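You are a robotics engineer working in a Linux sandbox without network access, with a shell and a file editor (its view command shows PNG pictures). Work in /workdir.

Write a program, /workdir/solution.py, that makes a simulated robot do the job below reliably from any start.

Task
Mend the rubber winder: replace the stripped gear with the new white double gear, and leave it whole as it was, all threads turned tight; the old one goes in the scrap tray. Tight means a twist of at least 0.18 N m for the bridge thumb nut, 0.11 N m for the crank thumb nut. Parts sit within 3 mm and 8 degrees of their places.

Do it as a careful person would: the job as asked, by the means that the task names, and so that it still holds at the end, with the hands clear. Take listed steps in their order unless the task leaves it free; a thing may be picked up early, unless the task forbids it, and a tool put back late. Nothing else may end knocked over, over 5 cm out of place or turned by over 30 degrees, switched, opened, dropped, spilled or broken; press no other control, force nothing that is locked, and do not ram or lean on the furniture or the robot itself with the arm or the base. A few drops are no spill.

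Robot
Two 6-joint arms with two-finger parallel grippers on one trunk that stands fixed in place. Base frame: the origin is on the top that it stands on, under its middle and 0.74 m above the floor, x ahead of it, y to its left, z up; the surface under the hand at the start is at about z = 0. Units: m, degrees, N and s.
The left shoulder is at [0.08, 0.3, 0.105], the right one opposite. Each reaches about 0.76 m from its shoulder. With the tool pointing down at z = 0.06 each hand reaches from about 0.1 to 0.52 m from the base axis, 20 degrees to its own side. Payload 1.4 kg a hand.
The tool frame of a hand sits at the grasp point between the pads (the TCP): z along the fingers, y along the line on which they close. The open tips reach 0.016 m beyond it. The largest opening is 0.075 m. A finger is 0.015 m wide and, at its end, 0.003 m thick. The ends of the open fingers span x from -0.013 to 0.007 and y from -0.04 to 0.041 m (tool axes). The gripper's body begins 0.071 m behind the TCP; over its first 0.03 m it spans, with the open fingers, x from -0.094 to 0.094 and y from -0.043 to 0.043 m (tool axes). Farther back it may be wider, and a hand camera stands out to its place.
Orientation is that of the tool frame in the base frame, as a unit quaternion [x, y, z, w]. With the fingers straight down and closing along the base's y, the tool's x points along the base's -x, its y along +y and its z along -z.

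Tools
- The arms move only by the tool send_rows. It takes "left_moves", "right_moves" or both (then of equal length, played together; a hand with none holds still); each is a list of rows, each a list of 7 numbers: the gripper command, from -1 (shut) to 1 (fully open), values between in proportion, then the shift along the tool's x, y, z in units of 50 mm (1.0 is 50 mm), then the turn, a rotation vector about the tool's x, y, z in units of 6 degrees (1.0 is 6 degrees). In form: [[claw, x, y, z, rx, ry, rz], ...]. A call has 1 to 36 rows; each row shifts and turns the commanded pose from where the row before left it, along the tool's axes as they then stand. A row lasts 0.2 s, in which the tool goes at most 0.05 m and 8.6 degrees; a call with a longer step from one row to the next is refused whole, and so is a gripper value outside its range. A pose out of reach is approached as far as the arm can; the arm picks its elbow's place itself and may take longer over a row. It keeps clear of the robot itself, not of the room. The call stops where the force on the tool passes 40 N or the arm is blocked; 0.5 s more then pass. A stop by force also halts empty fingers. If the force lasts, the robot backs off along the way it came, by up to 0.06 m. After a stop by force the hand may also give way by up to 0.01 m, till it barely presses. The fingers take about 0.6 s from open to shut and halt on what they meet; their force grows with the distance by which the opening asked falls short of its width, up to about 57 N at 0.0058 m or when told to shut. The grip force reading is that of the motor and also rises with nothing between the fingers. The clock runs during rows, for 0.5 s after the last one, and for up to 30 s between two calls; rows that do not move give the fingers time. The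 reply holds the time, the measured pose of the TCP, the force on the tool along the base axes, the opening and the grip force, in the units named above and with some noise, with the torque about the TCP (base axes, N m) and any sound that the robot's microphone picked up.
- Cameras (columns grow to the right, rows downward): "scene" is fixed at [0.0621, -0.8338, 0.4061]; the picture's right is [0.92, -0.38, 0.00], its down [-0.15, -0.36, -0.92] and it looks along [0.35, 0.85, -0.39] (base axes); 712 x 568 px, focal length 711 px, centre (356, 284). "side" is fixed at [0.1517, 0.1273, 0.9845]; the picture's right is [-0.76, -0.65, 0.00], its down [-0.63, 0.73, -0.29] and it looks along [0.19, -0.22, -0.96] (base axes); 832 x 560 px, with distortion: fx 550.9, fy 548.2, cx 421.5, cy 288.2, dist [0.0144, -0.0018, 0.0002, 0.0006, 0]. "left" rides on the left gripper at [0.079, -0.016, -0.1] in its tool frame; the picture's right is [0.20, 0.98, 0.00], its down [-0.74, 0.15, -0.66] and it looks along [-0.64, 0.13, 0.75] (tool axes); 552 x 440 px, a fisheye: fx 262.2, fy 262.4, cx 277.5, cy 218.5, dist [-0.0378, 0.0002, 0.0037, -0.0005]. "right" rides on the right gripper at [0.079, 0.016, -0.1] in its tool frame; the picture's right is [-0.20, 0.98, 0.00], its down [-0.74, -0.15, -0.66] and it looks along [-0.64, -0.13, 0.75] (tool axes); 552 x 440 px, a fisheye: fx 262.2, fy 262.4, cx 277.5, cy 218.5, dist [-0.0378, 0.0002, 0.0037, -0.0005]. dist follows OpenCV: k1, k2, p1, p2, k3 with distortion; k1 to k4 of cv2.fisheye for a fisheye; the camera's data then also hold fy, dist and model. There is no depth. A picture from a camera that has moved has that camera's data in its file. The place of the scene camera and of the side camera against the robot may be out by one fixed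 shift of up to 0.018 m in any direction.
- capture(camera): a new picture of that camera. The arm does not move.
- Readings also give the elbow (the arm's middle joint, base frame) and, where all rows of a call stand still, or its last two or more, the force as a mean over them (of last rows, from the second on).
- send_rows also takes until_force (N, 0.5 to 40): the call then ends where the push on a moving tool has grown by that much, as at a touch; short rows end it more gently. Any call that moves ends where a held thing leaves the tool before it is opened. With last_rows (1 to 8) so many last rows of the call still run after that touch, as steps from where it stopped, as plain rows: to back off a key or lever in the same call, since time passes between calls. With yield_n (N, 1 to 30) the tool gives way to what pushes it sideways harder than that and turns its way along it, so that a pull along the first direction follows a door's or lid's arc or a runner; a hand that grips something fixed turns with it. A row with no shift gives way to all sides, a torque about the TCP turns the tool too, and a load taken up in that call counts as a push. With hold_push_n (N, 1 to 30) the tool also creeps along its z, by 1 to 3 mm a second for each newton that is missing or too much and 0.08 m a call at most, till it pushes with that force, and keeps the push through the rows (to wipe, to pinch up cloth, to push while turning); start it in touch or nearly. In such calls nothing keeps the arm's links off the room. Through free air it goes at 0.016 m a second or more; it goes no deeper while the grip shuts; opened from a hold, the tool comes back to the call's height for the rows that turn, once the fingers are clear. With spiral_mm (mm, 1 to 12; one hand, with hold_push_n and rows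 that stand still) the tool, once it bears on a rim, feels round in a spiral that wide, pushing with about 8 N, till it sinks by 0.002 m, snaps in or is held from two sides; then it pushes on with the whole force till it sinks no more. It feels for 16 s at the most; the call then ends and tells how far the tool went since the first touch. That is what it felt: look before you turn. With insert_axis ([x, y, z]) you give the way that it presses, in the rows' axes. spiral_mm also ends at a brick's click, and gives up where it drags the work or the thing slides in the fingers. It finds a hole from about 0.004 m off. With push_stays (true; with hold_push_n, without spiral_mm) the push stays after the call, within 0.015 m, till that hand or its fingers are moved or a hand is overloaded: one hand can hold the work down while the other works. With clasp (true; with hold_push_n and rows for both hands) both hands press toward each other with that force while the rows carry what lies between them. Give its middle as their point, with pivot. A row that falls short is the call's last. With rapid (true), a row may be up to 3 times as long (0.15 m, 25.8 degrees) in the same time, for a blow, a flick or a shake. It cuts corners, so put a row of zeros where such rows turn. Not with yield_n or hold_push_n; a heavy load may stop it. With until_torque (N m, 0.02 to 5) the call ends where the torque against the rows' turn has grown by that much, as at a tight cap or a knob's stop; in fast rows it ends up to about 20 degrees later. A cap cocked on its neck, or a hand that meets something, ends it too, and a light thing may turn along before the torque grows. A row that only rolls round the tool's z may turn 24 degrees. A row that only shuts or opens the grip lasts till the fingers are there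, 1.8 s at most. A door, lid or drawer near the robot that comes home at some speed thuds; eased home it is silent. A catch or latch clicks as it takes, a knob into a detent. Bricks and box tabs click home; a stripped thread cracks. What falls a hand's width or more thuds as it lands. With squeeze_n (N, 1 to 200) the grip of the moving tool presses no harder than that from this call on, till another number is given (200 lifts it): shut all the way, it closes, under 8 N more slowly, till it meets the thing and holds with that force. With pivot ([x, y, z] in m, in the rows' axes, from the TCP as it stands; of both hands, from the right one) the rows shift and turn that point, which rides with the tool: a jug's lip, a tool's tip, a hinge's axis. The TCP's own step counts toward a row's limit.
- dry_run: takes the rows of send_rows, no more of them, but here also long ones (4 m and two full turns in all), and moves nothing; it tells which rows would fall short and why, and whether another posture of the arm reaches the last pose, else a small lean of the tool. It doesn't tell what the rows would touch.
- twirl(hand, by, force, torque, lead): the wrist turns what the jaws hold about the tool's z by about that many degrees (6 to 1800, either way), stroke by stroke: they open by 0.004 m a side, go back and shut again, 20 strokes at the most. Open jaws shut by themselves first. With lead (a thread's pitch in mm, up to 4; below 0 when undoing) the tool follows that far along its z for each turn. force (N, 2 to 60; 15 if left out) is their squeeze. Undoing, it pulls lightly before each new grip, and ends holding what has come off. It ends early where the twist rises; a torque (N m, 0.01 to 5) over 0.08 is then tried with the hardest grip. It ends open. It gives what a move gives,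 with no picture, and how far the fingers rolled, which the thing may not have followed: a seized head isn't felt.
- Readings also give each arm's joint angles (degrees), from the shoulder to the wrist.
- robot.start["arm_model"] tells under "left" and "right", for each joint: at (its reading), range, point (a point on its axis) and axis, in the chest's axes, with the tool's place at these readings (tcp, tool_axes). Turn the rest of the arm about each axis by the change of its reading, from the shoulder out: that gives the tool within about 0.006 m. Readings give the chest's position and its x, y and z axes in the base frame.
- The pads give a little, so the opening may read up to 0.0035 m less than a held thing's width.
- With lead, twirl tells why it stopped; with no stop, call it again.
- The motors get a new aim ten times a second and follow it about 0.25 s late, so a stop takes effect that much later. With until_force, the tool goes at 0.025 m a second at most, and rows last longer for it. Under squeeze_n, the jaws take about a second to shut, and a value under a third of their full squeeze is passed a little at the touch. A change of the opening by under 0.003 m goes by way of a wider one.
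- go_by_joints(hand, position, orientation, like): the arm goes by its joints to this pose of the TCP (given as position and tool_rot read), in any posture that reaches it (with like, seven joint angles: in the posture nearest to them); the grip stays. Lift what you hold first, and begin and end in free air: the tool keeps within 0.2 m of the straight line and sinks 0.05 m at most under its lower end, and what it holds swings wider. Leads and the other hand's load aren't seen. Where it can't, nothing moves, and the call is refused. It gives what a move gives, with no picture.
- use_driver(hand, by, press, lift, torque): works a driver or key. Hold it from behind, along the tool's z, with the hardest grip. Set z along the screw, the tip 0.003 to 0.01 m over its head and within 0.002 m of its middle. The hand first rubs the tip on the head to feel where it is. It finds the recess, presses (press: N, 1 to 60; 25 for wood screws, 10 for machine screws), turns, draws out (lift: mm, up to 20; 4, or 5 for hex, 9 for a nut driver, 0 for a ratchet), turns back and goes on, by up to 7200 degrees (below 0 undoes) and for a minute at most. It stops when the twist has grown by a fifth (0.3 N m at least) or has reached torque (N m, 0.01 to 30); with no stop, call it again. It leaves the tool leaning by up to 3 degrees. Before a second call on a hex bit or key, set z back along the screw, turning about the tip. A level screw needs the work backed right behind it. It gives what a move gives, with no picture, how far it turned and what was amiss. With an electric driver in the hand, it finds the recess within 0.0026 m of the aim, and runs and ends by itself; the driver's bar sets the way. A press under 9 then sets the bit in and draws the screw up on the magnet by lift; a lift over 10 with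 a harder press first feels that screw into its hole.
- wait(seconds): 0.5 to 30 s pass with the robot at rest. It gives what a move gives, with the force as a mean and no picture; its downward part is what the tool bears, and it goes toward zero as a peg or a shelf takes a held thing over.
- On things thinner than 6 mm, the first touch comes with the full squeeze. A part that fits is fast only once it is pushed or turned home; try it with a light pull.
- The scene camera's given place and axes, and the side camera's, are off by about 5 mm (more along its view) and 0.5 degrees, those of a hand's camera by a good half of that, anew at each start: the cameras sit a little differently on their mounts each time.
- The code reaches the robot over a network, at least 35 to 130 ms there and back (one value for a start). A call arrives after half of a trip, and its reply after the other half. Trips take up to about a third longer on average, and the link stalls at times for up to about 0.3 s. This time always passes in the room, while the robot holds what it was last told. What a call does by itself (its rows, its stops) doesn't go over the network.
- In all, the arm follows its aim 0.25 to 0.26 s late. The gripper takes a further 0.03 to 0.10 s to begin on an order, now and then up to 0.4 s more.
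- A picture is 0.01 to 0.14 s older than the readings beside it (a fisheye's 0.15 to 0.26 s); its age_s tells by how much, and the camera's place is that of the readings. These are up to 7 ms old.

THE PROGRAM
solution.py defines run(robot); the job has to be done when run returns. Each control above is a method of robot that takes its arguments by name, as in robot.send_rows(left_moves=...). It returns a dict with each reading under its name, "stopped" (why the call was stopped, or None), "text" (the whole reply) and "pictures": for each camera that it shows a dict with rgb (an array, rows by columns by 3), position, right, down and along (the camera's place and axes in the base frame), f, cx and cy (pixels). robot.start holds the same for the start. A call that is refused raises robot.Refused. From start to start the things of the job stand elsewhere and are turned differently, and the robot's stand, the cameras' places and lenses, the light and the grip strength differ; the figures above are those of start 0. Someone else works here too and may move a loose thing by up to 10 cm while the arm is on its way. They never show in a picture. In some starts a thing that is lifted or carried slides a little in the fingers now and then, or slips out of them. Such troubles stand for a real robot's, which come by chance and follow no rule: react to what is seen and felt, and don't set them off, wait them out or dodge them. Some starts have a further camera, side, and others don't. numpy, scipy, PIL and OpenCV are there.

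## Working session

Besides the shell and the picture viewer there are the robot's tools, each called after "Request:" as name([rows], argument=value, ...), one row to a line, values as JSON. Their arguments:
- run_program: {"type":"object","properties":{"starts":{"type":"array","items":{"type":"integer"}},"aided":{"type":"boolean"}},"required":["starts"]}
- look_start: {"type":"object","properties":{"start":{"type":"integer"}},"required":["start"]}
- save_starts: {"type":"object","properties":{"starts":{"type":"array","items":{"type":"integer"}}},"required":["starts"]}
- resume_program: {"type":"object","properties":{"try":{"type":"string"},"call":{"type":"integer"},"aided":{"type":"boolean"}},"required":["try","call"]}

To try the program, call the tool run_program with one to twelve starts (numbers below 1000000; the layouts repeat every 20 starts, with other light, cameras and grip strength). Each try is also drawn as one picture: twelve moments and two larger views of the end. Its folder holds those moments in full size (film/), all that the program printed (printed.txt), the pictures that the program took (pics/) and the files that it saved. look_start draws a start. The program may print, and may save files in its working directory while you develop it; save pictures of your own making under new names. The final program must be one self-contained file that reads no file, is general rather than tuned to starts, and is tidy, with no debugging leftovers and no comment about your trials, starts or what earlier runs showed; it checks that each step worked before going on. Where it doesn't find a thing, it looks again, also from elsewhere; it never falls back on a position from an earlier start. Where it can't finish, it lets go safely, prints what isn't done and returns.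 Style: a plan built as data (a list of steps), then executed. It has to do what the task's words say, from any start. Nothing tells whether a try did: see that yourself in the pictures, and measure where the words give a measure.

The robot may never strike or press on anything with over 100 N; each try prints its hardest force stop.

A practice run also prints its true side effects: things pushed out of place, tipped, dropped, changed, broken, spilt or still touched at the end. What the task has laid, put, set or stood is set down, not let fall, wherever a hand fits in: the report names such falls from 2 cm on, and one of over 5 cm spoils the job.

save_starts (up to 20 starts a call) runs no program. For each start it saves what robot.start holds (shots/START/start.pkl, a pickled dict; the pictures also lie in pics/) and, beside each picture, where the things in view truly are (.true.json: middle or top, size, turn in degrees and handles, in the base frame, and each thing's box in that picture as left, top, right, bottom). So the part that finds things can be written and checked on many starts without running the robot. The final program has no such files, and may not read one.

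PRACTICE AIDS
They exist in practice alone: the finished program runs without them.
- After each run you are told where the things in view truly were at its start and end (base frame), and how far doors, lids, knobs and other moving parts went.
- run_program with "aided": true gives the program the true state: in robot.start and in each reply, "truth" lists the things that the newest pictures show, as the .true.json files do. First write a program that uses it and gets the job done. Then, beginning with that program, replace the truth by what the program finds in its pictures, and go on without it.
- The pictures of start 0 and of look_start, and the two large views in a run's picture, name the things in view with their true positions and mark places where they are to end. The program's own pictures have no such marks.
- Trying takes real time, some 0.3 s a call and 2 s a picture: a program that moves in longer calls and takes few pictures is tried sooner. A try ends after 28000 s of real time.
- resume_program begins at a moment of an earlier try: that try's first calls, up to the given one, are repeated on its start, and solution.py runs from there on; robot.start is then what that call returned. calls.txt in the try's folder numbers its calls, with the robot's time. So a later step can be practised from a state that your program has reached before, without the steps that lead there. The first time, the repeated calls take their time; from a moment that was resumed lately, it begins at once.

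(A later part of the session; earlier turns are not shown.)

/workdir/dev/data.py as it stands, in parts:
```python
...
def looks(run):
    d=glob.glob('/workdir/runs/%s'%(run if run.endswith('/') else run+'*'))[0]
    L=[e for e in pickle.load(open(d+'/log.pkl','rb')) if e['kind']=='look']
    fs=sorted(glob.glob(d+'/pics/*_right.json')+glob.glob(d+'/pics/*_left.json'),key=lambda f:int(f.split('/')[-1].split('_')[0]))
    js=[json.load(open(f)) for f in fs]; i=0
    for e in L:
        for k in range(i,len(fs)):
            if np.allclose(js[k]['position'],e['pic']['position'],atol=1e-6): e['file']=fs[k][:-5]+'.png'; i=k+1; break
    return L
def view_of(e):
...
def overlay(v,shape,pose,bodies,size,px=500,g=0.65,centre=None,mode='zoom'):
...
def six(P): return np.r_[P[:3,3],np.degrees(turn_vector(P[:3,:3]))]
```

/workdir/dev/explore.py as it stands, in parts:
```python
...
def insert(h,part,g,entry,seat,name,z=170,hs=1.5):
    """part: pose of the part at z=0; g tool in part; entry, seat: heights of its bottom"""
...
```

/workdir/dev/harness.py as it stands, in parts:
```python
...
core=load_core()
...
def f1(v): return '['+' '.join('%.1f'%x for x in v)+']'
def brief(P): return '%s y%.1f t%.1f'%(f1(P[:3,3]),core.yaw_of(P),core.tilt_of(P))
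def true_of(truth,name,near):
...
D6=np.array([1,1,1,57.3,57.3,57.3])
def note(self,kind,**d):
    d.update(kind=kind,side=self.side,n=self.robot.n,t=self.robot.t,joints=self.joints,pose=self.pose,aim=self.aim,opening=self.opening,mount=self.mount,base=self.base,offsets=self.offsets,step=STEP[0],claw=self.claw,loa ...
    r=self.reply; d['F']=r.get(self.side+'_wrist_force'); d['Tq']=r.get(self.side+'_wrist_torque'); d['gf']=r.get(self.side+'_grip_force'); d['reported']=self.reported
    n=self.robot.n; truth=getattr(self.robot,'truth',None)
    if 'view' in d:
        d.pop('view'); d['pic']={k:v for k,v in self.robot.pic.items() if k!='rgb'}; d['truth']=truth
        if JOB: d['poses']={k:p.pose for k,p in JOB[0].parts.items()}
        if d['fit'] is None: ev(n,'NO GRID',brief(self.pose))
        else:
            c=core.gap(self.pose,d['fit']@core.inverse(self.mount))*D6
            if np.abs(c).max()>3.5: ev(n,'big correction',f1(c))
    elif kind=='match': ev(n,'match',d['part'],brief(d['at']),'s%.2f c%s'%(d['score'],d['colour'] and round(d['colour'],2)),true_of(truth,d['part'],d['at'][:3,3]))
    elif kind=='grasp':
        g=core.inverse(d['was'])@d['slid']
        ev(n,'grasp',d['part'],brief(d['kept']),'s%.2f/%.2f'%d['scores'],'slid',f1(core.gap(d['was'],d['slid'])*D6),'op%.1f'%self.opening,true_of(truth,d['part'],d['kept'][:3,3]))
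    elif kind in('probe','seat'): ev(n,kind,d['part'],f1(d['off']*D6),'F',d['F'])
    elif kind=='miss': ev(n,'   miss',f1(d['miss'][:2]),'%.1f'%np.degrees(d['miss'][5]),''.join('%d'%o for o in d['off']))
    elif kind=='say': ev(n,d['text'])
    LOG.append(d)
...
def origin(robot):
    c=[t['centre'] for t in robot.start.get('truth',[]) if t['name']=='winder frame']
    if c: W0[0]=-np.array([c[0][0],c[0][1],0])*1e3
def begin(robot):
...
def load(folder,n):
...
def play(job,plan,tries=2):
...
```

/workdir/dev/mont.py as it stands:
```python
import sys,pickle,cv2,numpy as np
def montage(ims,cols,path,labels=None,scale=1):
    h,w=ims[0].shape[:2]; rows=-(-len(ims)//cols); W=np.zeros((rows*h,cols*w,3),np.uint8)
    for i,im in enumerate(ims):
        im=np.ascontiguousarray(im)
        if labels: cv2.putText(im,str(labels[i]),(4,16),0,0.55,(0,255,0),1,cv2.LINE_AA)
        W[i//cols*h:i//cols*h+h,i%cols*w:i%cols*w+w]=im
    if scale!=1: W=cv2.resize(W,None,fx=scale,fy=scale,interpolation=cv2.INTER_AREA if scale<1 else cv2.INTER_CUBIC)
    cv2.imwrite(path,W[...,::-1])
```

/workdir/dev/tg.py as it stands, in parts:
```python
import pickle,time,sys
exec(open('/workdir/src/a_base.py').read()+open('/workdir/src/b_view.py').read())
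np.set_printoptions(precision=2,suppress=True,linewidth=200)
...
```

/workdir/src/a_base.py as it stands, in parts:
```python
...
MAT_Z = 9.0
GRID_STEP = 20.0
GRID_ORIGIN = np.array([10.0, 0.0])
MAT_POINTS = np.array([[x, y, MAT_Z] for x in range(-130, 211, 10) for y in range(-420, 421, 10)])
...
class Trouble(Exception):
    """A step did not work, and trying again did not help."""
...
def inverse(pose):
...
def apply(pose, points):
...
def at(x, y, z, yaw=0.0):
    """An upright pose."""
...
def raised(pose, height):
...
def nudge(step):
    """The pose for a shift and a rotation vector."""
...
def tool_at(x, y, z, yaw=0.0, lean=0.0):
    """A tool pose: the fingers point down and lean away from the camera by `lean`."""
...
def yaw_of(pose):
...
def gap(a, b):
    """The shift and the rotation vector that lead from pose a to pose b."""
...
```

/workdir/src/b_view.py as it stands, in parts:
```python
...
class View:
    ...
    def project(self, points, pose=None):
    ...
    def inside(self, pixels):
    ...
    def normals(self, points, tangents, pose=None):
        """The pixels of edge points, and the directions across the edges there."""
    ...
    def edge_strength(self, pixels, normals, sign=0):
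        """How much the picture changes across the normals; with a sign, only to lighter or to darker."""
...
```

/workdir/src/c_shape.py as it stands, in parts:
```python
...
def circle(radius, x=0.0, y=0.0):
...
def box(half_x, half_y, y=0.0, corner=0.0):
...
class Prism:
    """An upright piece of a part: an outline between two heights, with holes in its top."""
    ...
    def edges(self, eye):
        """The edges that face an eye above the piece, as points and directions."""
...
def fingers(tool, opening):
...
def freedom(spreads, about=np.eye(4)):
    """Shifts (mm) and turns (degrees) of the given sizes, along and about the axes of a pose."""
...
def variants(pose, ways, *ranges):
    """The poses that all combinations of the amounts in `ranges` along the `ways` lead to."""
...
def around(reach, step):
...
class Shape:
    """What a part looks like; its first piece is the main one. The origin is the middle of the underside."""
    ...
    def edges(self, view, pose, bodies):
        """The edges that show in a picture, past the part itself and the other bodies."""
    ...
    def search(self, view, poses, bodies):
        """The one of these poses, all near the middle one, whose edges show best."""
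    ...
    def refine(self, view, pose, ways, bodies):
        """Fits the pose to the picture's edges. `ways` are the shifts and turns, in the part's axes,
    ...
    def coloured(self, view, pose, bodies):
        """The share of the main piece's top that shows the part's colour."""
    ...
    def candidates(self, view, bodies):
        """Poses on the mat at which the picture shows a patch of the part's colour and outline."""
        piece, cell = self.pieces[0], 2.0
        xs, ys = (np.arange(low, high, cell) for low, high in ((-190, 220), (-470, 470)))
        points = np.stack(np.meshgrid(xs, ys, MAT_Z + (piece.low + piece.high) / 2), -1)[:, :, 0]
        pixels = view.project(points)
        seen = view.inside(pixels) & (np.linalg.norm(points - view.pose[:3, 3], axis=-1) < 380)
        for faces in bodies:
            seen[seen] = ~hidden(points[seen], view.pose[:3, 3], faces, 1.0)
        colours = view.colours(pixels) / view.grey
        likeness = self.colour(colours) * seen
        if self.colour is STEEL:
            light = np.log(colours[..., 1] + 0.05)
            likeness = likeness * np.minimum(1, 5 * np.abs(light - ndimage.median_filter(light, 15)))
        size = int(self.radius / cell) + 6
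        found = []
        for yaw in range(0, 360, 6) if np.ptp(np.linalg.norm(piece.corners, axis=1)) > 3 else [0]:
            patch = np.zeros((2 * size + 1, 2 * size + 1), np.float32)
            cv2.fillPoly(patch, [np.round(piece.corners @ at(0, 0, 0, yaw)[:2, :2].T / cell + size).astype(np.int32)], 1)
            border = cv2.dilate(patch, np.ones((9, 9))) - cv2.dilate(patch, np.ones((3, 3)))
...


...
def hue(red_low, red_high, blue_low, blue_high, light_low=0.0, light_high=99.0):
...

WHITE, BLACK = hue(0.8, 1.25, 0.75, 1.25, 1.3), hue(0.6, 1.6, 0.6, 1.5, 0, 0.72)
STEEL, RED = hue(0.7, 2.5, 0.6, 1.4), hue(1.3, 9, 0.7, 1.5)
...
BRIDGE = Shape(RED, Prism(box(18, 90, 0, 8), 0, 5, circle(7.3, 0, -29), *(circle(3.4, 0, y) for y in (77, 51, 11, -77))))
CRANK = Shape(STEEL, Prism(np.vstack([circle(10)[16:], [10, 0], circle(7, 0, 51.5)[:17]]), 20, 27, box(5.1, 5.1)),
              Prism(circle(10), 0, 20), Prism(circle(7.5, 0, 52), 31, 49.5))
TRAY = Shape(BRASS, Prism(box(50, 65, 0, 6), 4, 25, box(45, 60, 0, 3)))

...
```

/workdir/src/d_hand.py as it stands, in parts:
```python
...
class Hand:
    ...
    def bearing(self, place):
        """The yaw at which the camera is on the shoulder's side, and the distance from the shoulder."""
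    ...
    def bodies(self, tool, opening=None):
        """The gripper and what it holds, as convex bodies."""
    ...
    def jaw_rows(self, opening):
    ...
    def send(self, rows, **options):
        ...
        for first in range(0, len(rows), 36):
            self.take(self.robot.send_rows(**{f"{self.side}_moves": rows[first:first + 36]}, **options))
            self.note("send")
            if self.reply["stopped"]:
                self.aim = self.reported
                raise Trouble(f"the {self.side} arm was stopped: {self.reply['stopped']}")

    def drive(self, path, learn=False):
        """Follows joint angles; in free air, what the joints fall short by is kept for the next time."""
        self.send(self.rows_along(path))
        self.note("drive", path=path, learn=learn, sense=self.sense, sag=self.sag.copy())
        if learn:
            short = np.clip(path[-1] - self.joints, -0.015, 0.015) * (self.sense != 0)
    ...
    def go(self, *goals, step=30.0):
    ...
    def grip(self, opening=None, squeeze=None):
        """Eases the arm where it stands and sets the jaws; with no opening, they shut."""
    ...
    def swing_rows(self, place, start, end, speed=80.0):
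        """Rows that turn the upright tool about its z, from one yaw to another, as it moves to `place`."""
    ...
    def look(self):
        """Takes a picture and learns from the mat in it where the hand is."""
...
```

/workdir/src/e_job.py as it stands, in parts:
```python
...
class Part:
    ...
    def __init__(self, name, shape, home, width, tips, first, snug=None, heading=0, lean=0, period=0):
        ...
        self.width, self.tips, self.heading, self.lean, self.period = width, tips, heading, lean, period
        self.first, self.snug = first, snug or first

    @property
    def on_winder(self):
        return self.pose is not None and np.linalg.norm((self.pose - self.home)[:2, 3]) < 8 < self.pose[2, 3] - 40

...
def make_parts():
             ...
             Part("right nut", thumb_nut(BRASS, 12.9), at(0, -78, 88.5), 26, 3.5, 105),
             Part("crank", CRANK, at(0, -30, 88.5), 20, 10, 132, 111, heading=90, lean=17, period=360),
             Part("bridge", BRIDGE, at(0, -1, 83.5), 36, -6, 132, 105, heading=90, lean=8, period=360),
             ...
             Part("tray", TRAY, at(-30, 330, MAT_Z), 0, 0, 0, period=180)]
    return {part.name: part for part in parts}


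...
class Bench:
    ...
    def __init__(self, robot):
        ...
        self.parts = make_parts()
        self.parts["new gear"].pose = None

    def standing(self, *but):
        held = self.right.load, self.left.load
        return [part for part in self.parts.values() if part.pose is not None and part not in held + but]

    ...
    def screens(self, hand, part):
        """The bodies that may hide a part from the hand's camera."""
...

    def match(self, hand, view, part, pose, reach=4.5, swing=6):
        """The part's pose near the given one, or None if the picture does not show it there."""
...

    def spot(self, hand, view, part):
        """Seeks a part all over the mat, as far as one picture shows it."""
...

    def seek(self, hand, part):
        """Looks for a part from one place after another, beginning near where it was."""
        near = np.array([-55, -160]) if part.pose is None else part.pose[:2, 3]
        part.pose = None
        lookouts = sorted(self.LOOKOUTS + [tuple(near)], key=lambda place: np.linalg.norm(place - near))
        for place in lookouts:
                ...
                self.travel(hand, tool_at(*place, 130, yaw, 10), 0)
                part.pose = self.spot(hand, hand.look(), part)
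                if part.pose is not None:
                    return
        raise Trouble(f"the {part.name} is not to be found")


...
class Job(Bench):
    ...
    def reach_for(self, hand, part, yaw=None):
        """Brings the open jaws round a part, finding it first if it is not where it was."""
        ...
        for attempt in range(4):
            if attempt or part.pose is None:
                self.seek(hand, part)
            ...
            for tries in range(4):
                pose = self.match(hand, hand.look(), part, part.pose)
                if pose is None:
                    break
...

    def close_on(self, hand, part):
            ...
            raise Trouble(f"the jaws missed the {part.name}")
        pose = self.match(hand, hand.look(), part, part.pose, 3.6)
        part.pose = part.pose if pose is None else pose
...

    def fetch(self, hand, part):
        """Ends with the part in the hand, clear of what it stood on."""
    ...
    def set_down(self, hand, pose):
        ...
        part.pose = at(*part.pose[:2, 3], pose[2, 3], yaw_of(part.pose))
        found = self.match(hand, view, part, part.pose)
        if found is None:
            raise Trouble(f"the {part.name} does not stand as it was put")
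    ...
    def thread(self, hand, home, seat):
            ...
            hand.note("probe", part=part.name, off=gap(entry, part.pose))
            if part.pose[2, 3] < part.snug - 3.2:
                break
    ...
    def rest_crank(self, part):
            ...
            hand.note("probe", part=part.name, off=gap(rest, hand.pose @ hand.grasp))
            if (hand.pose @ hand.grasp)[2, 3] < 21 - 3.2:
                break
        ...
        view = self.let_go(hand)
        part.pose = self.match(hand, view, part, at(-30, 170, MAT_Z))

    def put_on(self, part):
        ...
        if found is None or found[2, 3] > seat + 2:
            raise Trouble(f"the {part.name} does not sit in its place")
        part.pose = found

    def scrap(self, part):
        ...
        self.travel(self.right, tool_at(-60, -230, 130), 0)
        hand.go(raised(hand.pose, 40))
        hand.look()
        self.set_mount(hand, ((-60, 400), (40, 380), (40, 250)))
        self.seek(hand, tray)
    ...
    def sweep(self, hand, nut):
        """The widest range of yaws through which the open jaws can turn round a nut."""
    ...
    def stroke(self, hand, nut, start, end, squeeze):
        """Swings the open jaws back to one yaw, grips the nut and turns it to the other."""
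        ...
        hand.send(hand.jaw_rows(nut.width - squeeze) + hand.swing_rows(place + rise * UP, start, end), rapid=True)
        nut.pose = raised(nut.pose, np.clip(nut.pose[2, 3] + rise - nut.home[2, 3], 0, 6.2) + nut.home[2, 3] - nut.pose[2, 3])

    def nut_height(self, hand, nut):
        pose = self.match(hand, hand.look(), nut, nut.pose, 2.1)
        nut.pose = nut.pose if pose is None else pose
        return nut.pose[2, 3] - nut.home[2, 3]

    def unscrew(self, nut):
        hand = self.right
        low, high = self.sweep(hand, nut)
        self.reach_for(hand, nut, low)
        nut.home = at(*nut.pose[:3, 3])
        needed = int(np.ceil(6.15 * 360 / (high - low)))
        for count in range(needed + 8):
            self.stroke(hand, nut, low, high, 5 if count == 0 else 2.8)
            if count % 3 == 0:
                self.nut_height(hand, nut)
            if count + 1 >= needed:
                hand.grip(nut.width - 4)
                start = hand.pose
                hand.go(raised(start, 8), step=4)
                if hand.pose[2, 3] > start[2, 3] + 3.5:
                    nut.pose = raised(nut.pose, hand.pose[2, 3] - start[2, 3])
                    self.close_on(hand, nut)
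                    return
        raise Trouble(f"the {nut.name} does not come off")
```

```bash
cd /workdir; python - <<'EOF'
import re
p='src/a_base.py'; s=open(p).read()
s=s.replace("GRID_ORIGIN = np.array([10.0, 0.0])","GRID_ORIGIN = np.array([9.8, -0.3])")
open(p,'w').write(s)
EOF
cat > dev/t23.py <<'EOF'
from data import *
# replay the grasp estimate of a run with other settings
def truepose(e,name,near):
    return true_of(e['truth'],name,near)
for run in sys.argv[2:]:
    d=glob.glob('/workdir/runs/%s'%run)[0]
    L=pickle.load(open(d+'/log.pkl','rb')); K={e['n']:e for e in looks(run+'/')}; parts=make_parts()
    c=[t['centre'] for e in K.values() for t in e['truth'] or [] if t['name']=='winder frame']; W0[0]=-np.array([c[0][0],c[0][1],0])*1e3
    name=sys.argv[1].replace('_',' '); part=parts[name]; S=part.shape; grasp=None; pose=None
    for x in L:
        if x['kind'] not in('match','grasp') or x['part']!=name: continue
        e=K[x['n']]; v=view_of(e); v.pose=at(-0.2,-0.3,0)@v.pose; v.tool=at(-0.2,-0.3,0)@v.tool
        B=fingers(v.tool,v.opening); spins=bool(part.period)
        if x['kind']=='match' and v.opening>part.width+3:
            z=MAT_Z if x['at'][2,3]<20 else part.home[2,3]
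            pose=at(*x['at'][:2,3],z,yaw_of(x['at'])); B=B+FIXTURES.bodies(np.eye(4))
            pose=S.search(v,variants(pose,freedom([1,1,0,0,0,0]),around(1.8,.6),around(1.8,.6)),B)
            pose,s=S.refine(v,pose,freedom([1,1,0,0,0,3*spins]),B)
            print(x['n'],'open',brief(pose),'%.2f'%s,truepose(e,name,pose[:3,3])); grasp=None
        elif x['kind']=='match':
            if pose is None: continue
            B=B+FIXTURES.bodies(np.eye(4))
            ax=v.tool[:3,1]; pose=at(*ax*(ax@(v.tool[:3,3]-pose[:3,3])))@pose
            pads=inverse(pose)@at(*pose[:3,3],yaw_of(v.tool))
            p2=S.search(v,variants(pose,freedom([1,0,0,0,1,0],pads),around(1.5,.5),around(4,1)),B)
            p2,s=S.refine(v,p2,freedom([0.7,0.3,0,0.7,2,2*spins],pads),B)
            print(x['n'],'shut',brief(pose),'->',brief(p2),'%.2f'%s,truepose(e,name,pose[:3,3])); grasp=inverse(v.tool)@p2
        elif grasp is not None:
            pose=v.tool@grasp; pads=inverse(pose)@at(*apply(v.tool,[0,0,8]),yaw_of(v.tool))
            kept,ks=S.refine(v,pose,freedom([0.2,0.2,0,0.3,0.5,0.5*spins],pads),B)
            slid=S.search(v,variants(pose,freedom([0,0,1,0,1,0],pads),around(9,0.6)-4,around(12,1.5)),B)
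            slid,ss=S.refine(v,slid,freedom([0.2,0.3,2,1,3,2*spins],pads),B)
            new=slid if ss>ks+0.12 else kept; grasp=inverse(v.tool)@new
            print(x['n'],'held',brief(kept),'%.2f/%.2f'%(ks,ss),f1(gap(pose,slid)*D6),truepose(e,name,pose[:3,3]))
EOF
cd dev; python t23.py crank 016_start0 016_start1 016_start14
```

```text
56 open [-0.1 -29.8 88.5] y-0.6 t0.0 0.60 T[0 -30 89.5] y0 t3
62 open [-0.0 -29.8 88.5] y-0.7 t0.0 0.57 T[0 -30 89.5] y0 t3
64 open [-0.1 -29.8 88.5] y-0.8 t0.0 0.51 T[0 -30 89.5] y0 t3
66 open [-0.0 -29.4 88.5] y-0.6 t0.0 0.58 T[0 -30 89.5] y0 t3
69 shut [-0.1 -29.4 88.5] y-0.6 t0.0 -> [-0.0 -28.5 88.5] y-0.2 t1.6 0.57 T[0 -30 89.5] y0 t2
71 held [-1.1 -28.9 137.8] y0.0 t1.6 0.43/0.49 [-0.0 -1.0 -0.8 -3.3 0.4 0.2] T[-1 -30 138.5] y0 t3
73 held [-30.9 168.8 26.4] y0.1 t2.0 0.41/0.60 [-0.0 -1.0 -0.8 -3.3 0.4 0.1] T[-31 168 27.5] y0 t3
76 held [-29.9 171.6 30.5] y-0.1 t1.5 0.56/0.56 [0.1 0.0 0.0 0.1 -0.0 -0.0] T[-30 170 33.5] y0 t1
78 held [-29.3 171.1 30.4] y-0.1 t1.5 0.55/0.56 [0.1 -0.0 0.0 0.0 -0.0 -0.0] T[-30 170 33.5] y0 t1
81 held [-28.9 173.1 30.9] y-0.0 t1.4 0.55/0.55 [0.0 -0.0 -0.0 -0.1 0.0 0.0] T[-30 172 33.5] y0 t1
83 held [-28.8 171.6 30.5] y-0.1 t1.3 0.57/0.57 [-0.0 0.0 0.0 0.0 0.0 0.0] T[-30 170 32.5] y0 t1
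86 held [-28.9 170.8 30.5] y-0.1 t1.4 0.54/0.55 [-0.0 0.0 0.0 0.0 0.0 0.0] T[-29 168 33.5] y0 t1
89 held [-29.0 173.0 30.2] y0.1 t1.6 0.54/0.54 [0.0 -0.0 -0.0 -0.0 0.0 -0.0] T[-30 172 32.5] y0 t1
92 held [-28.5 172.0 30.0] y0.1 t1.5 0.57/0.57 [-0.0 0.0 0.0 0.0 0.0 0.0] T[-29 170 32.5] y0 t1
97 open [-31.1 167.9 9.0] y-0.6 t0.0 0.54 T[-31 170 9.5] y0 t0
55 open [0.1 -29.8 88.5] y-1.1 t0.0 0.54 T[0 -30 89.5] y0 t3
57 open [-0.0 -29.8 88.5] y-1.2 t0.0 0.55 T[0 -30 89.5] y0 t3
60 shut [-0.8 -29.8 88.5] y-1.2 t0.0 -> [-0.7 -28.9 88.5] y-0.2 t0.5 0.37 T[-1 -30 89.5] y0 t2
62 held [0.0 -28.4 140.9] y-0.2 t0.4 0.43/0.49 [-0.1 -0.6 -0.8 -2.2 0.7 0.4] T[0 -30 141.5] y0 t3
64 held [-27.0 166.3 30.4] y0.1 t1.3 0.41/0.63 [-0.1 -0.6 -0.7 -2.0 0.5 0.2] T[-27 166 31.5] y0 t2
66 held [-30.4 166.7 31.7] y0.5 t0.9 0.61/0.61 [-0.1 -0.0 0.0 -0.0 0.2 0.1] T[-30 166 33.5] y0 t1
71 open [-29.0 174.8 9.0] y1.3 t0.0 0.51 T[-29 171 9.5] y2 t0
61 open [-0.2 -29.6 88.5] y-0.3 t0.0 0.66 T[0 -30 89.5] y0 t3
63 open [-0.2 -29.7 88.5] y-0.3 t0.0 0.59 T[0 -30 89.5] y0 t3
66 shut [0.4 -29.7 88.5] y-0.3 t0.0 -> [0.4 -28.3 88.5] y0.2 t2.0 0.55 T[0 -30 89.5] y0 t2
68 held [-0.3 -28.5 140.3] y0.2 t2.1 0.48/0.53 [-0.1 -1.0 -1.0 -3.5 0.4 0.0] T[0 -30 140.5] y0 t3
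70 held [-29.8 164.9 30.6] y0.2 t3.1 0.46/0.57 [-0.1 -1.1 -1.1 -3.5 0.3 -0.1] T[-31 162 31.5] y0 t2
76 held [-30.9 167.7 30.6] y0.3 t3.7 0.42/0.55 [-0.1 -1.1 -1.1 -3.7 0.3 -0.1] T[-32 166 31.5] y0 t2
81 held [-30.3 167.5 32.8] y0.2 t0.9 0.57/0.56 [-0.0 0.0 0.0 0.0 0.1 0.0] T[-31 166 35.5] y0 t2
86 open [-29.5 177.1 9.0] y4.1 t0.0 0.38 T[-29 190 9.5] y4 t0
```

```bash
cd /workdir/dev; cat > t24.py <<'EOF'
from data import *
ims=[];lab=[]
for run in sys.argv[1:]:
    K=looks(run+'/')
    c=[t['centre'] for e in K for t in e['truth'] or [] if t['name']=='winder frame']; W0[0]=-np.array([c[0][0],c[0][1],0])*1e3
    last=None
    for e in K:
        T=[t for t in e['truth'] if t['name']=='crank']
        if not T or e['fit'] is None: continue
        t=T[0]; p=np.array(t['centre'])*1e3+W0[0]
        if p[2]>40: continue
        v=view_of(e); v.pose=at(-0.2,-0.3,0)@v.pose
        d=np.linalg.norm(v.pose[:3,3]-p)
        if d>260 or not v.inside(v.project(p[None]))[0]: continue
        if last is not None and np.linalg.norm(v.pose[:3,3]-last)<25: continue
        last=v.pose[:3,3]
        P=at(*p[:2],9,t['yaw']+90)@at(0,-25,0)
        print(run,e['n'],p,t['yaw'],t['tilt'],t['size'],v.pose[:3,3],d)
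        ims.append(overlay(v,CRANK,P,[],100,500,centre=(0,25,25))); lab.append('%s %d'%(run,e['n']))
montage(ims[:9],3,'/workdir/pics/m1.png',lab[:9])
EOF
python t24.py 016_start0 016_start1 016_start14
```

```text
016_start0 97 [-31. 196.  35.] -90.0 0 [0.07, 0.02, 0.051] [-48.16  57.02 119.98] 163.80489456502772
016_start0 275 [-31. 196.  35.] -90.0 0 [0.07, 0.02, 0.051] [-166.81   56.44  198.76] 254.43962554332404
016_start1 71 [-30. 196.  35.] -88.0 0 [0.07, 0.02, 0.051] [-44.74  62.66 142.53] 171.92333640233488
016_start1 82 [-30. 196.  35.] -88.0 0 [0.07, 0.02, 0.051] [ 57.06  27.77 209.7 ] 257.6797923307131
016_start14 86 [-31. 215.  35.] -86.0 0 [0.07, 0.02, 0.051] [-51.04  53.47 137.79] 192.51016203515715
016_start14 242 [-31. 215.  35.] -86.0 0 [0.07, 0.02, 0.051] [-175.13   43.52  141.45] 248.0103050710918
```

View /workdir/pics/m1.png

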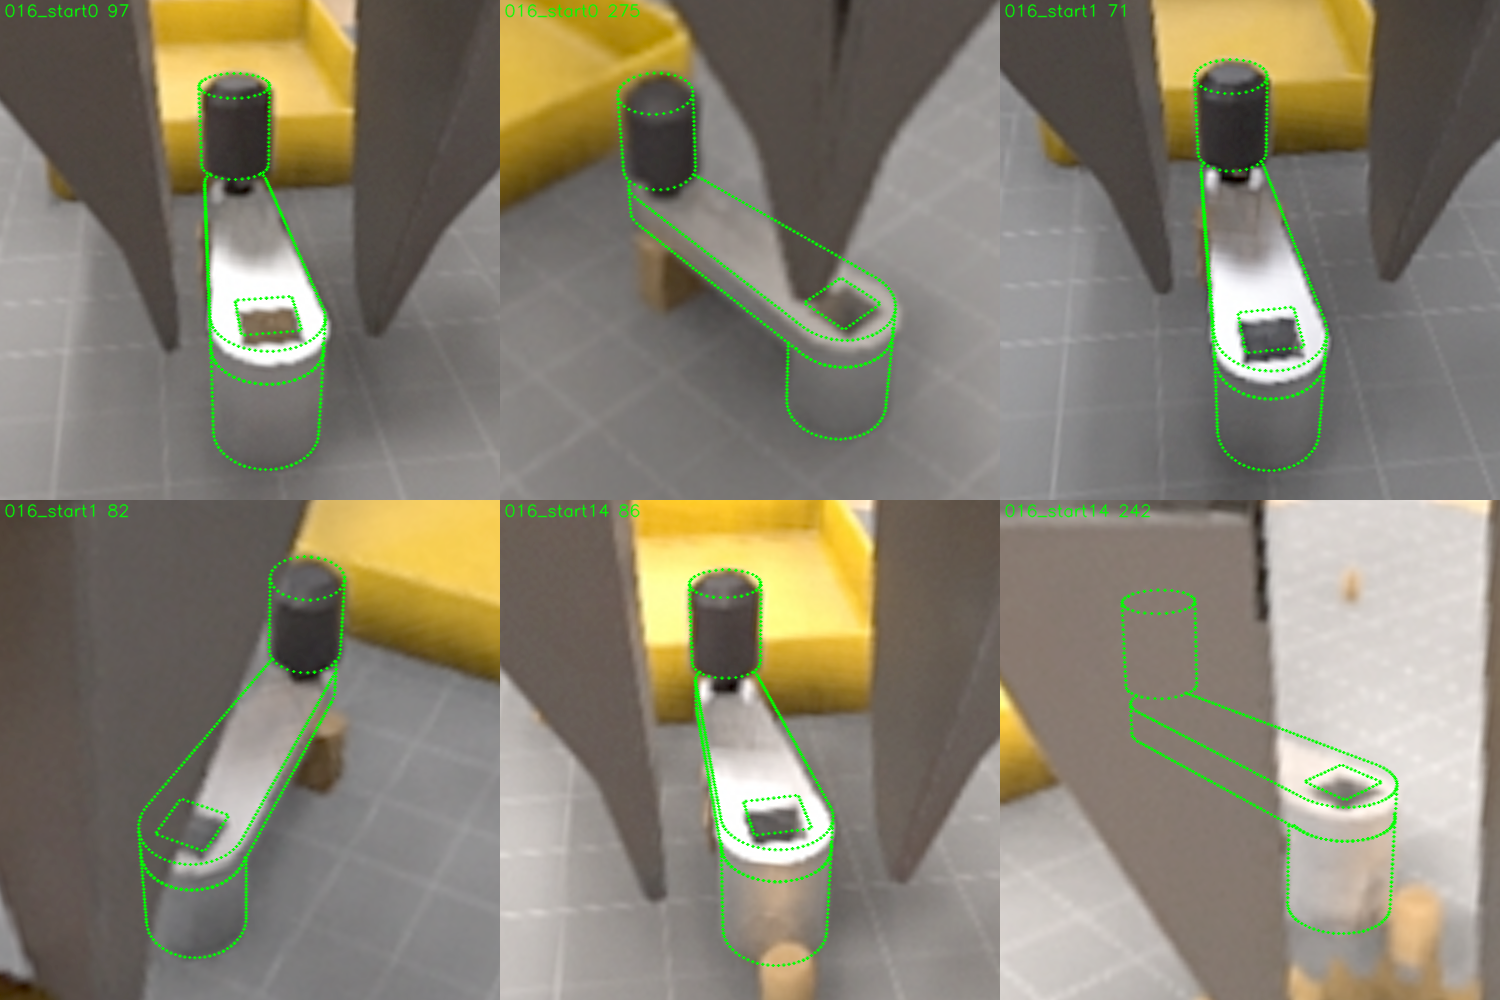

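```bash
cd /workdir/dev; cat > t25.py <<'EOF'
from data import *
from scipy.optimize import minimize
def crank(p):
    low,top,ky,kr,kl,kt,er,hr,sq=p
    return Shape(STEEL, Prism(np.vstack([circle(hr)[16:], [hr, 0], circle(er, 0, ky)[:17]]), low, top, box(sq, sq)),
              Prism(circle(hr), 0, low), Prism(circle(kr, 0, ky), kl, kt))
V=[]
for run,ns,P in (('016_start0',(97,275),at(-31,170.5,9,0)),('016_start1',(71,82),at(-29.2,171,9,2)),('016_start14',(86,242),at(-29.2,190,9,4))):
    K={e['n']:e for e in looks(run+'/')}
    for n in ns:
        v=view_of(K[n]); v.pose=at(-0.2,-0.3,0)@v.pose; v.tool=at(-0.2,-0.3,0)@v.tool; V.append((run,n,v,P,fingers(v.tool,v.opening)))
p=np.array([18,25,52,7.5,30,50,7,10,5.1])
def score(S,poses):
    tot=0
    for (run,n,v,P,B) in V:
        P=poses[run]; pts,tan=S.edges(v,P,B)
        if len(pts)<20: continue
        s=v.edge_strength(*v.normals(apply(P,pts)[None],(tan@P[:3,:3].T)[None])); tot+=(s/(s+0.03)).mean()
    return tot/len(V)
poses={run:P for run,n,v,P,B in V}
for it in range(4):
    S=crank(p)
    for run in poses:
        for ax,rng in ((0,1),(1,1),(5,1.5)):
            c=[poses[run]@nudge(np.eye(6)[ax]*d*(1 if ax<3 else 0.01745)) for d in around(rng,0.2)]
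            poses[run]=max(c,key=lambda P:score(S,{**poses,run:P}))
    for i in range(len(p)):
        c=[p+np.eye(len(p))[i]*d for d in around(1.5 if it<2 else 0.6,0.3 if it<2 else 0.15)]
        p=max(c,key=lambda q:score(crank(q),poses))
    print(p,score(crank(p),poses),[brief(P) for P in poses.values()])
S=crank(p); ims=[overlay(v,S,poses[run],B,100,500,centre=(0,25,25)) for run,n,v,P,B in V[:3]]
for run,ns in (('016_start0',(56,62,66,69)),('016_start1',(55,57,60)),('016_start14',(61,63,66))):
    K={e['n']:e for e in looks(run+'/')}
    for n in ns:
        v=view_of(K[n]); v.pose=at(-0.2,-0.3,0)@v.pose; v.tool=at(-0.2,-0.3,0)@v.tool; B=fingers(v.tool,v.opening)+FIXTURES.bodies(np.eye(4))
        P=at(0,-30,90.3)@nudge(np.radians([0,0,0,-2.5,0,0]))
        P,s=S.refine(v,P,freedom([0.3,0.15,2,2,0.5,2]),B); print(run,n,six(P),s)
        if n in(56,60,61): ims.append(overlay(v,S,P,B,100,500,centre=(0,25,25)))
montage(ims,3,'/workdir/pics/m1.png',['']*len(ims))
EOF
python t25.py
```

```text
[19.2 25.  50.5  7.2 31.2 48.8  6.7 10.   5.4] 0.5573057 ['[-30.6 170.1 9.0] y-0.0 t0.0', '[-29.2 170.4 9.0] y1.8 t0.0', '[-29.4 189.6 9.0] y4.0 t0.0']
[20.7 25.  50.5  7.8 31.5 48.8  6.7 10.   5.4] 0.5621216 ['[-30.6 170.1 9.0] y-0.0 t0.0', '[-29.2 170.4 9.0] y1.6 t0.0', '[-29.6 189.6 9.0] y4.0 t0.0']
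[21.3  25.15 50.5   7.8  31.5  48.5   6.55 10.    5.4 ] 0.5731246 ['[-30.6 170.7 9.0] y0.2 t0.0', '[-29.4 170.8 9.0] y1.2 t0.0', '[-29.6 189.4 9.0] y4.2 t0.0']
[21.9  25.15 50.5   7.8  31.5  48.5   6.55  9.85  5.4 ] 0.5823091 ['[-30.6 170.7 9.0] y0.2 t0.0', '[-29.4 170.8 9.0] y1.2 t0.0', '[-29.8 189.4 9.0] y3.8 t0.0']
016_start0 56 [  0.04 -30.03  89.72  -1.96  -0.    -0.09] 0.5972470045089722
016_start0 62 [  0.09 -30.04  89.65  -2.11  -0.02  -0.  ] 0.5858636498451233
016_start0 66 [  0.05 -30.03  89.73  -1.92  -0.03   0.09] 0.6497765183448792
016_start0 69 [  0.05 -30.03  89.74  -1.83   0.11   0.34] 0.5329077839851379
016_start1 55 [  0.04 -30.03  89.75  -2.12  -0.01  -0.04] 0.5646681785583496
016_start1 57 [  0.07 -30.03  89.87  -2.13   0.03   0.21] 0.6016457080841064
016_start1 60 [ -0.17 -30.02  89.87  -2.14  -0.12   0.84] 0.6728203296661377
016_start14 61 [  0.01 -30.03  89.69  -2.14  -0.08   0.28] 0.6790302395820618
016_start14 63 [ -0.08 -30.03  89.67  -1.99  -0.14   0.21] 0.6497635245323181
016_start14 66 [  0.08 -30.03  89.68  -1.73   0.04   0.45] 0.5723243951797485
```

View /workdir/pics/m1.png

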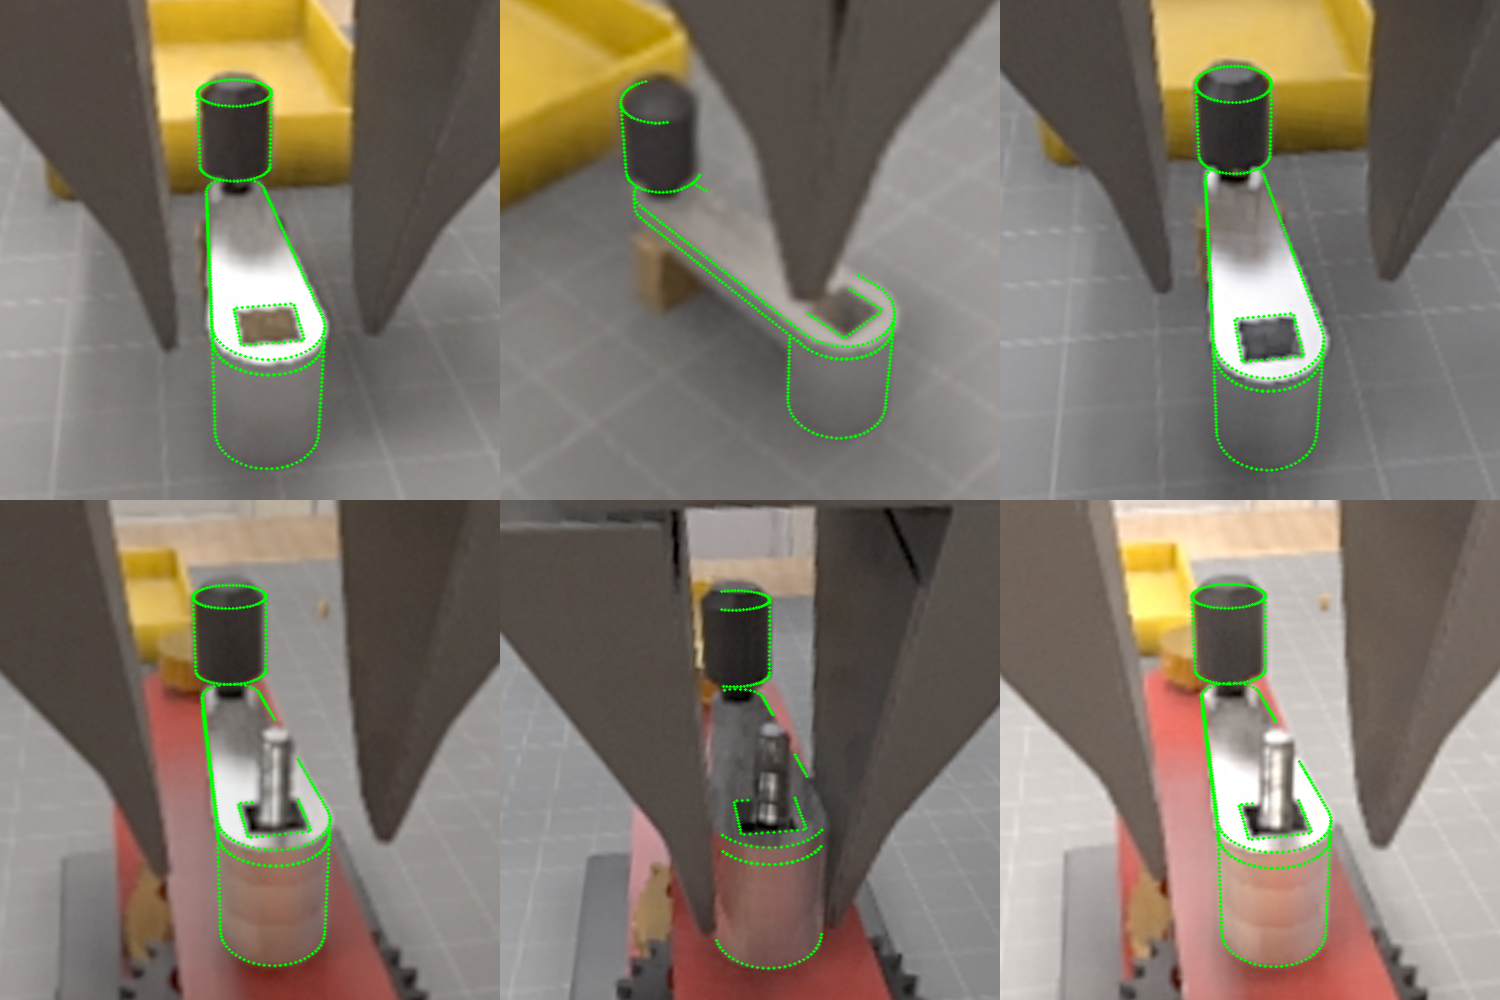

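```bash
cd /workdir; python - <<'EOF'
p='src/c_shape.py'; s=open(p).read()
old=s[s.index("CRANK = Shape"):s.index("TRAY = Shape")]
s=s.replace(old,'''CRANK = Shape(STEEL, Prism(np.vstack([circle(9.7)[16:], [9.7, 0], circle(6.6, 0, 50.5)[:17]]), 19, 25.1, box(5.4, 5.4)),
              Prism(circle(10), 0, 24.6), Prism(circle(7.6, 0, 50.5), 31.3, 48.5), Prism(circle(5.9, 0, 50.5), 48.5, 50.5))
''')
s=s.replace("WHITE, BLACK = hue(0.8, 1.25, 0.75, 1.25, 1.3)","WHITE, BLACK = hue(0.8, 1.25, 0.75, 1.25, 1.2)")
s=s.replace("((-190, 220), (-470, 470))","((-150, 220), (-440, 440))")
open(p,'w').write(s)

p='src/d_hand.py'; s=open(p).read()
s=s.replace('''            self.note("send")
            if self.reply["stopped"]:
                self.aim = self.reported
                raise Trouble(f"the {self.side} arm was stopped: {self.reply['stopped']}")
''','''            self.note("send")
            if self.reply["stopped"]:
                self.aim = self.reported
            if self.load and self.opening < self.load.width - 6:
                part, self.load = self.load, None
                part.pose, part.lost = self.pose @ self.grasp, True
                raise Trouble(f"the {part.name} has slipped out")
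            if self.reply["stopped"]:
                raise Trouble(f"the {self.side} arm was stopped: {self.reply['stopped']}")
''')
open(p,'w').write(s)

p='src/e_job.py'; s=open(p).read()
def sub(a,b,new):
    global s
    i=s.index(a); j=s.index(b,i); s=s[:i]+new+s[j:]
s=s.replace("        self.first, self.snug = first, snug or first\n","        self.first, self.snug, self.lost = first, snug or first, False\n")
s=s.replace("return self.pose is not None and np.linalg.norm((self.pose - self.home)[:2, 3]) < 8","return not self.lost and np.linalg.norm((self.pose - self.home)[:2, 3]) < 8")
s=s.replace('CRANK, at(0, -30, 88.5), 20, 10,','CRANK, at(0, -30, 89.7), 20, 9,')
s=s.replace('''        self.parts["new gear"].pose = None
''','''        self.parts["new gear"].pose, self.parts["new gear"].lost = at(-55, -160, MAT_Z), True
        self.parts["crank"].pose = self.parts["crank"].home @ nudge(np.radians([0, 0, 0, -2, 0, 0]))
''')
s=s.replace("if part.pose is not None and part not in held + but]","if not part.lost and part not in held + but]")
sub("    def match(self","    def spot(self",'''    def judged(self, hand, view, part, pose, score, bodies):
        colour = part.shape.coloured(view, pose, bodies)
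        hand.note("match", part=part.name, at=pose, score=score, colour=colour)
        return pose if score > 0.4 and (colour is None or colour > 0.5 or score > 0.6 and colour > 0.15) else None

    def match(self, hand, view, part, pose, reach=4.5, swing=6):
        """The part's pose near the given one and at its height, or None if the picture does not show it."""
        shape, bodies, level = part.shape, self.screens(hand, part), inverse(pose) @ at(*pose[:3, 3])
        yaws = around(swing, 45 / shape.radius) if part.period else [0]
        poses = variants(pose, freedom([1, 1, 0, 0, 0, 1], level), around(reach, 0.9), around(reach, 0.9), yaws)
        ways = freedom([reach / 2, reach / 2, 0, 0, 0, 3 * bool(part.period)], level)
        return self.judged(hand, view, part, *shape.refine(view, shape.search(view, poses, bodies), ways, bodies), bodies)

    def match_on_pin(self, hand, view, part, pose, reach=4.5):
        """Likewise for a part on its pin, whose height is in doubt."""
        shape, bodies = part.shape, self.screens(hand, part)
        pose = at(*part.home[:2, 3], pose[2, 3], yaw_of(pose))
        yaws = around(6, 45 / shape.radius) if part.period else [0]
        sags = around(2 * (shape is CRANK), 1)
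        pose = shape.search(view, variants(pose, freedom([0, 0, 1, 1, 0, 1]), around(reach, 0.5), sags, yaws), bodies)
        ways = freedom([0.1, 0.1, 2, 0.5, 0.5, 3 * bool(part.period)])
        return self.judged(hand, view, part, *shape.refine(view, pose, ways, bodies), bodies)

''')
sub("        near = np.array([-55","        lookouts = sorted",'''        near, part.lost = part.pose[:2, 3], True
''')
sub("                part.pose = self.spot(","        raise Trouble(f\"the {part.name} is not to be found\")",'''                pose = self.spot(hand, hand.look(), part)
                if pose is not None:
                    part.pose, part.lost = pose, False
                    return
''')
s=s.replace("            if attempt or part.pose is None:","            if attempt or part.lost:")
s=s.replace("pose = self.match(hand, hand.look(), part, part.pose)\n                if pose is None:","pose = self.match(hand, hand.look(), part, part.pose, 1.8 if part.on_winder else 4.5)\n                if pose is None:")
sub("        pose = self.match(hand, hand.look(), part, part.pose, 3.6)","    def fetch(self",'''        view, bodies, across = hand.look(), self.screens(hand, part), hand.pose[:3, 1]
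        pose = at(*across * (across @ (hand.pose - part.pose)[:3, 3])) @ part.pose
        pads = inverse(pose) @ at(*pose[:3, 3], yaw_of(hand.pose))
        pose = part.shape.search(view, variants(pose, freedom([1, 0, 0, 0, 0, 0], pads), around(1.5, 0.5)), bodies)
        part.pose, score = part.shape.refine(view, pose, freedom([0.7, 0.3, 0, 0.5, 0.7, 2 * bool(part.period)], pads), bodies)
        hand.note("match", part=part.name, at=part.pose, score=score, colour=None)
        hand.load, hand.grasp = part, inverse(hand.pose) @ part.pose

    def check_grasp(self, hand):
        """Looks at the held part, and follows it if it has slid in the fingers."""
        part, view = hand.load, hand.look()
        pose, bodies, spins = hand.pose @ hand.grasp, fingers(hand.pose, hand.opening), bool(part.period)
        pads = inverse(pose) @ at(*apply(hand.pose, [0, 0, 8]), yaw_of(hand.pose))
        kept, kept_score = part.shape.refine(view, pose, freedom([0.2, 0.2, 0, 0.3, 0.4, 0.5 * spins], pads), bodies)
        slid = variants(pose, freedom([0, 0, 1, 0, 1, 0], pads), around(9, 0.6) - 4, around(12, 1.5))
        slid = part.shape.search(view, slid, bodies)
        slid, slid_score = part.shape.refine(view, slid, freedom([0.2, 0.3, 2, 1, 3, 2 * spins], pads), bodies)
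        hand.note("grasp", part=part.name, was=pose, kept=kept, slid=slid, scores=(kept_score, slid_score))
        part.pose = slid if slid_score > kept_score + 0.12 else kept
        hand.grasp = inverse(hand.pose) @ part.pose
        return view

''')
s=s.replace("if part.pose[2, 3] < part.snug - 3.2:","if part.pose[2, 3] < part.snug - 2.7:")
s=s.replace("[2, 3] < 21 - 3.2:","[2, 3] < 21 - 2.7:")
s=s.replace('''        part.pose = self.match(hand, view, part, at(-30, 170, MAT_Z))
''','''        found = self.match(hand, view, part, at(-30, 170, MAT_Z), 2.7)
        if found is None:
            part.lost = True
            raise Trouble("the crank is not on its rest")
        part.pose = found
''')
s=s.replace('''        found = self.match(hand, view, part, part.pose)
        if found is None or found[2, 3] > seat + 2:''','''        found = self.match_on_pin(hand, view, part, part.pose)
        if found is None or found[2, 3] > seat + 2:''')
s=s.replace('''does not sit in its place")
        part.pose = found
''','''does not sit in its place")
        part.pose = raised(found, seat - found[2, 3])
''')
sub("    def nut_height(self","    def unscrew(self",'''    def nut_height(self, hand, nut):
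        pose = self.match_on_pin(hand, hand.look(), nut, nut.pose, 3)
        return (nut.pose if pose is None else pose)[2, 3] - nut.home[2, 3]

''')
s=s[:s.index("    def unscrew(self")]+'''    def unscrew(self, nut):
        hand = self.right
        low, high = self.sweep(hand, nut)
        self.reach_for(hand, nut, low)
        needed = int(np.ceil(6.2 * 360 / (high - low)))
        for count in range(needed + 8):
            self.stroke(hand, nut, low, high, 5 if count == 0 else 2.8)
            if count % 3 == 0:
                self.nut_height(hand, nut)
            if count + 1 >= needed:
                hand.grip(nut.width + 14)
                self.reach_for(hand, nut, (low + high) / 2)
                self.close_on(hand, nut)
                start = hand.pose
                hand.go(raised(start, 9), step=4)
                if hand.pose[2, 3] > start[2, 3] + 4:
                    return
                hand.load = None
        raise Trouble(f"the {nut.name} does not come off")

    def screw(self, nut):
        hand = self.right
        low, high = self.sweep(hand, nut)
        hand.grip(nut.width + 14)
        self.reach_for(hand, nut, high)
        for count in range(int(np.ceil(6.0 * 360 / (high - low)))):
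            self.stroke(hand, nut, high, low, 2.5)
            hand.note("say", text=f"stroke {count} twist {hand.twist:.3f} gf {hand.reply['right_grip_force']}")
            if count % 3 == 0:
                self.nut_height(hand, nut)
        nut.pose = nut.home
        for _ in range(6):
            place, yaw = nut.grip(nut.pose, high)[:3, 3] + 1.5 * UP, high
            hand.send(hand.jaw_rows(nut.width + 11) + hand.swing_rows(place, yaw_of(hand.pose), yaw), rapid=True)
            hand.grip(None, nut.squeeze)
            while yaw > low + 5 and -hand.twist < nut.twist:
                step = min(yaw - low, 4 if -hand.twist > 0.13 else 14)
                hand.send(hand.swing_rows(place, yaw, yaw - step, 30))
                yaw -= step
                hand.note("say", text=f"tighten {yaw:.0f} {yaw_of(hand.pose):.1f} twist {hand.twist:.3f} gf {hand.reply['right_grip_force']}")
            tight = -hand.twist >= nut.twist
            hand.grip(nut.width + 12, 200)
            if tight:
                hand.go(raised(hand.pose, self.HOVER + 6), step=6)
                if self.nut_height(hand, nut) < 2:
                    return
                break
        raise Trouble(f"the {nut.name} does not turn tight")
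'''
s=s.replace('''    return {part.name: part for part in parts}''','''    for nut, twist in zip(parts, (0.25, 0.35, 0.35)):
        nut.twist, nut.squeeze = twist, 100 * twist
    return {part.name: part for part in parts}''')
s=s.replace("nut.home[2, 3], 0, 6.2)","nut.home[2, 3], 0, 6.0)")
open(p,'w').write(s)
EOF
cat > solution.py <<'EOF'
import sys; sys.path.insert(0,'/workdir/dev')
from harness import *
from core import *
FULL=[('survey',None),('unscrew','crank nut'),('park','crank nut'),('rest_crank','crank'),('unscrew','left nut'),('park','left nut'),('unscrew','right nut'),('park','right nut'),
 ('park','bridge'),('park','spacer'),('park','drive gear'),('park','old gear'),('put_on','new gear'),('put_on','drive gear'),('put_on','spacer'),('put_on','bridge'),
 ('put_on','right nut'),('screw','right nut'),('put_on','left nut'),('screw','left nut'),('put_on','crank'),('put_on','crank nut'),('screw','crank nut'),('scrap','old gear')]
def run(robot):
    job=begin(robot)
    play(job,FULL,3)
EOF
cd dev; python -c "
from harness import *
print(core.make_parts().keys())"; sed -n '/def screw/,$p' ../src/e_job.py | head -5
```

```text
dict_keys(['crank nut', 'left nut', 'right nut', 'crank', 'bridge', 'spacer', 'drive gear', 'old gear', 'new gear', 'tray'])
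    def screw(self, nut):
        hand = self.right
        low, high = self.sweep(hand, nut)
        hand.grip(nut.width + 14)
        self.reach_for(hand, nut, high)
```

```bash
cd /workdir; python - <<'EOF'
p='src/e_job.py'; s=open(p).read()
s=s.replace('''        hand.grip(nut.width + 14)
        self.reach_for(hand, nut, high)
''','''        self.reach_for(hand, nut, high)
''')
s=s.replace('''        hand.go(raised(hand.pose, 40))
        hand.look()
''','''        hand.go(tool_at(*hand.pose[:2, 3], 170), tool_at(-20, 330, 170, hand.bearing(np.array([-20, 330]))[0], 8))
        hand.look()
''')
open(p,'w').write(s)
EOF
```

```text
(no output)
```

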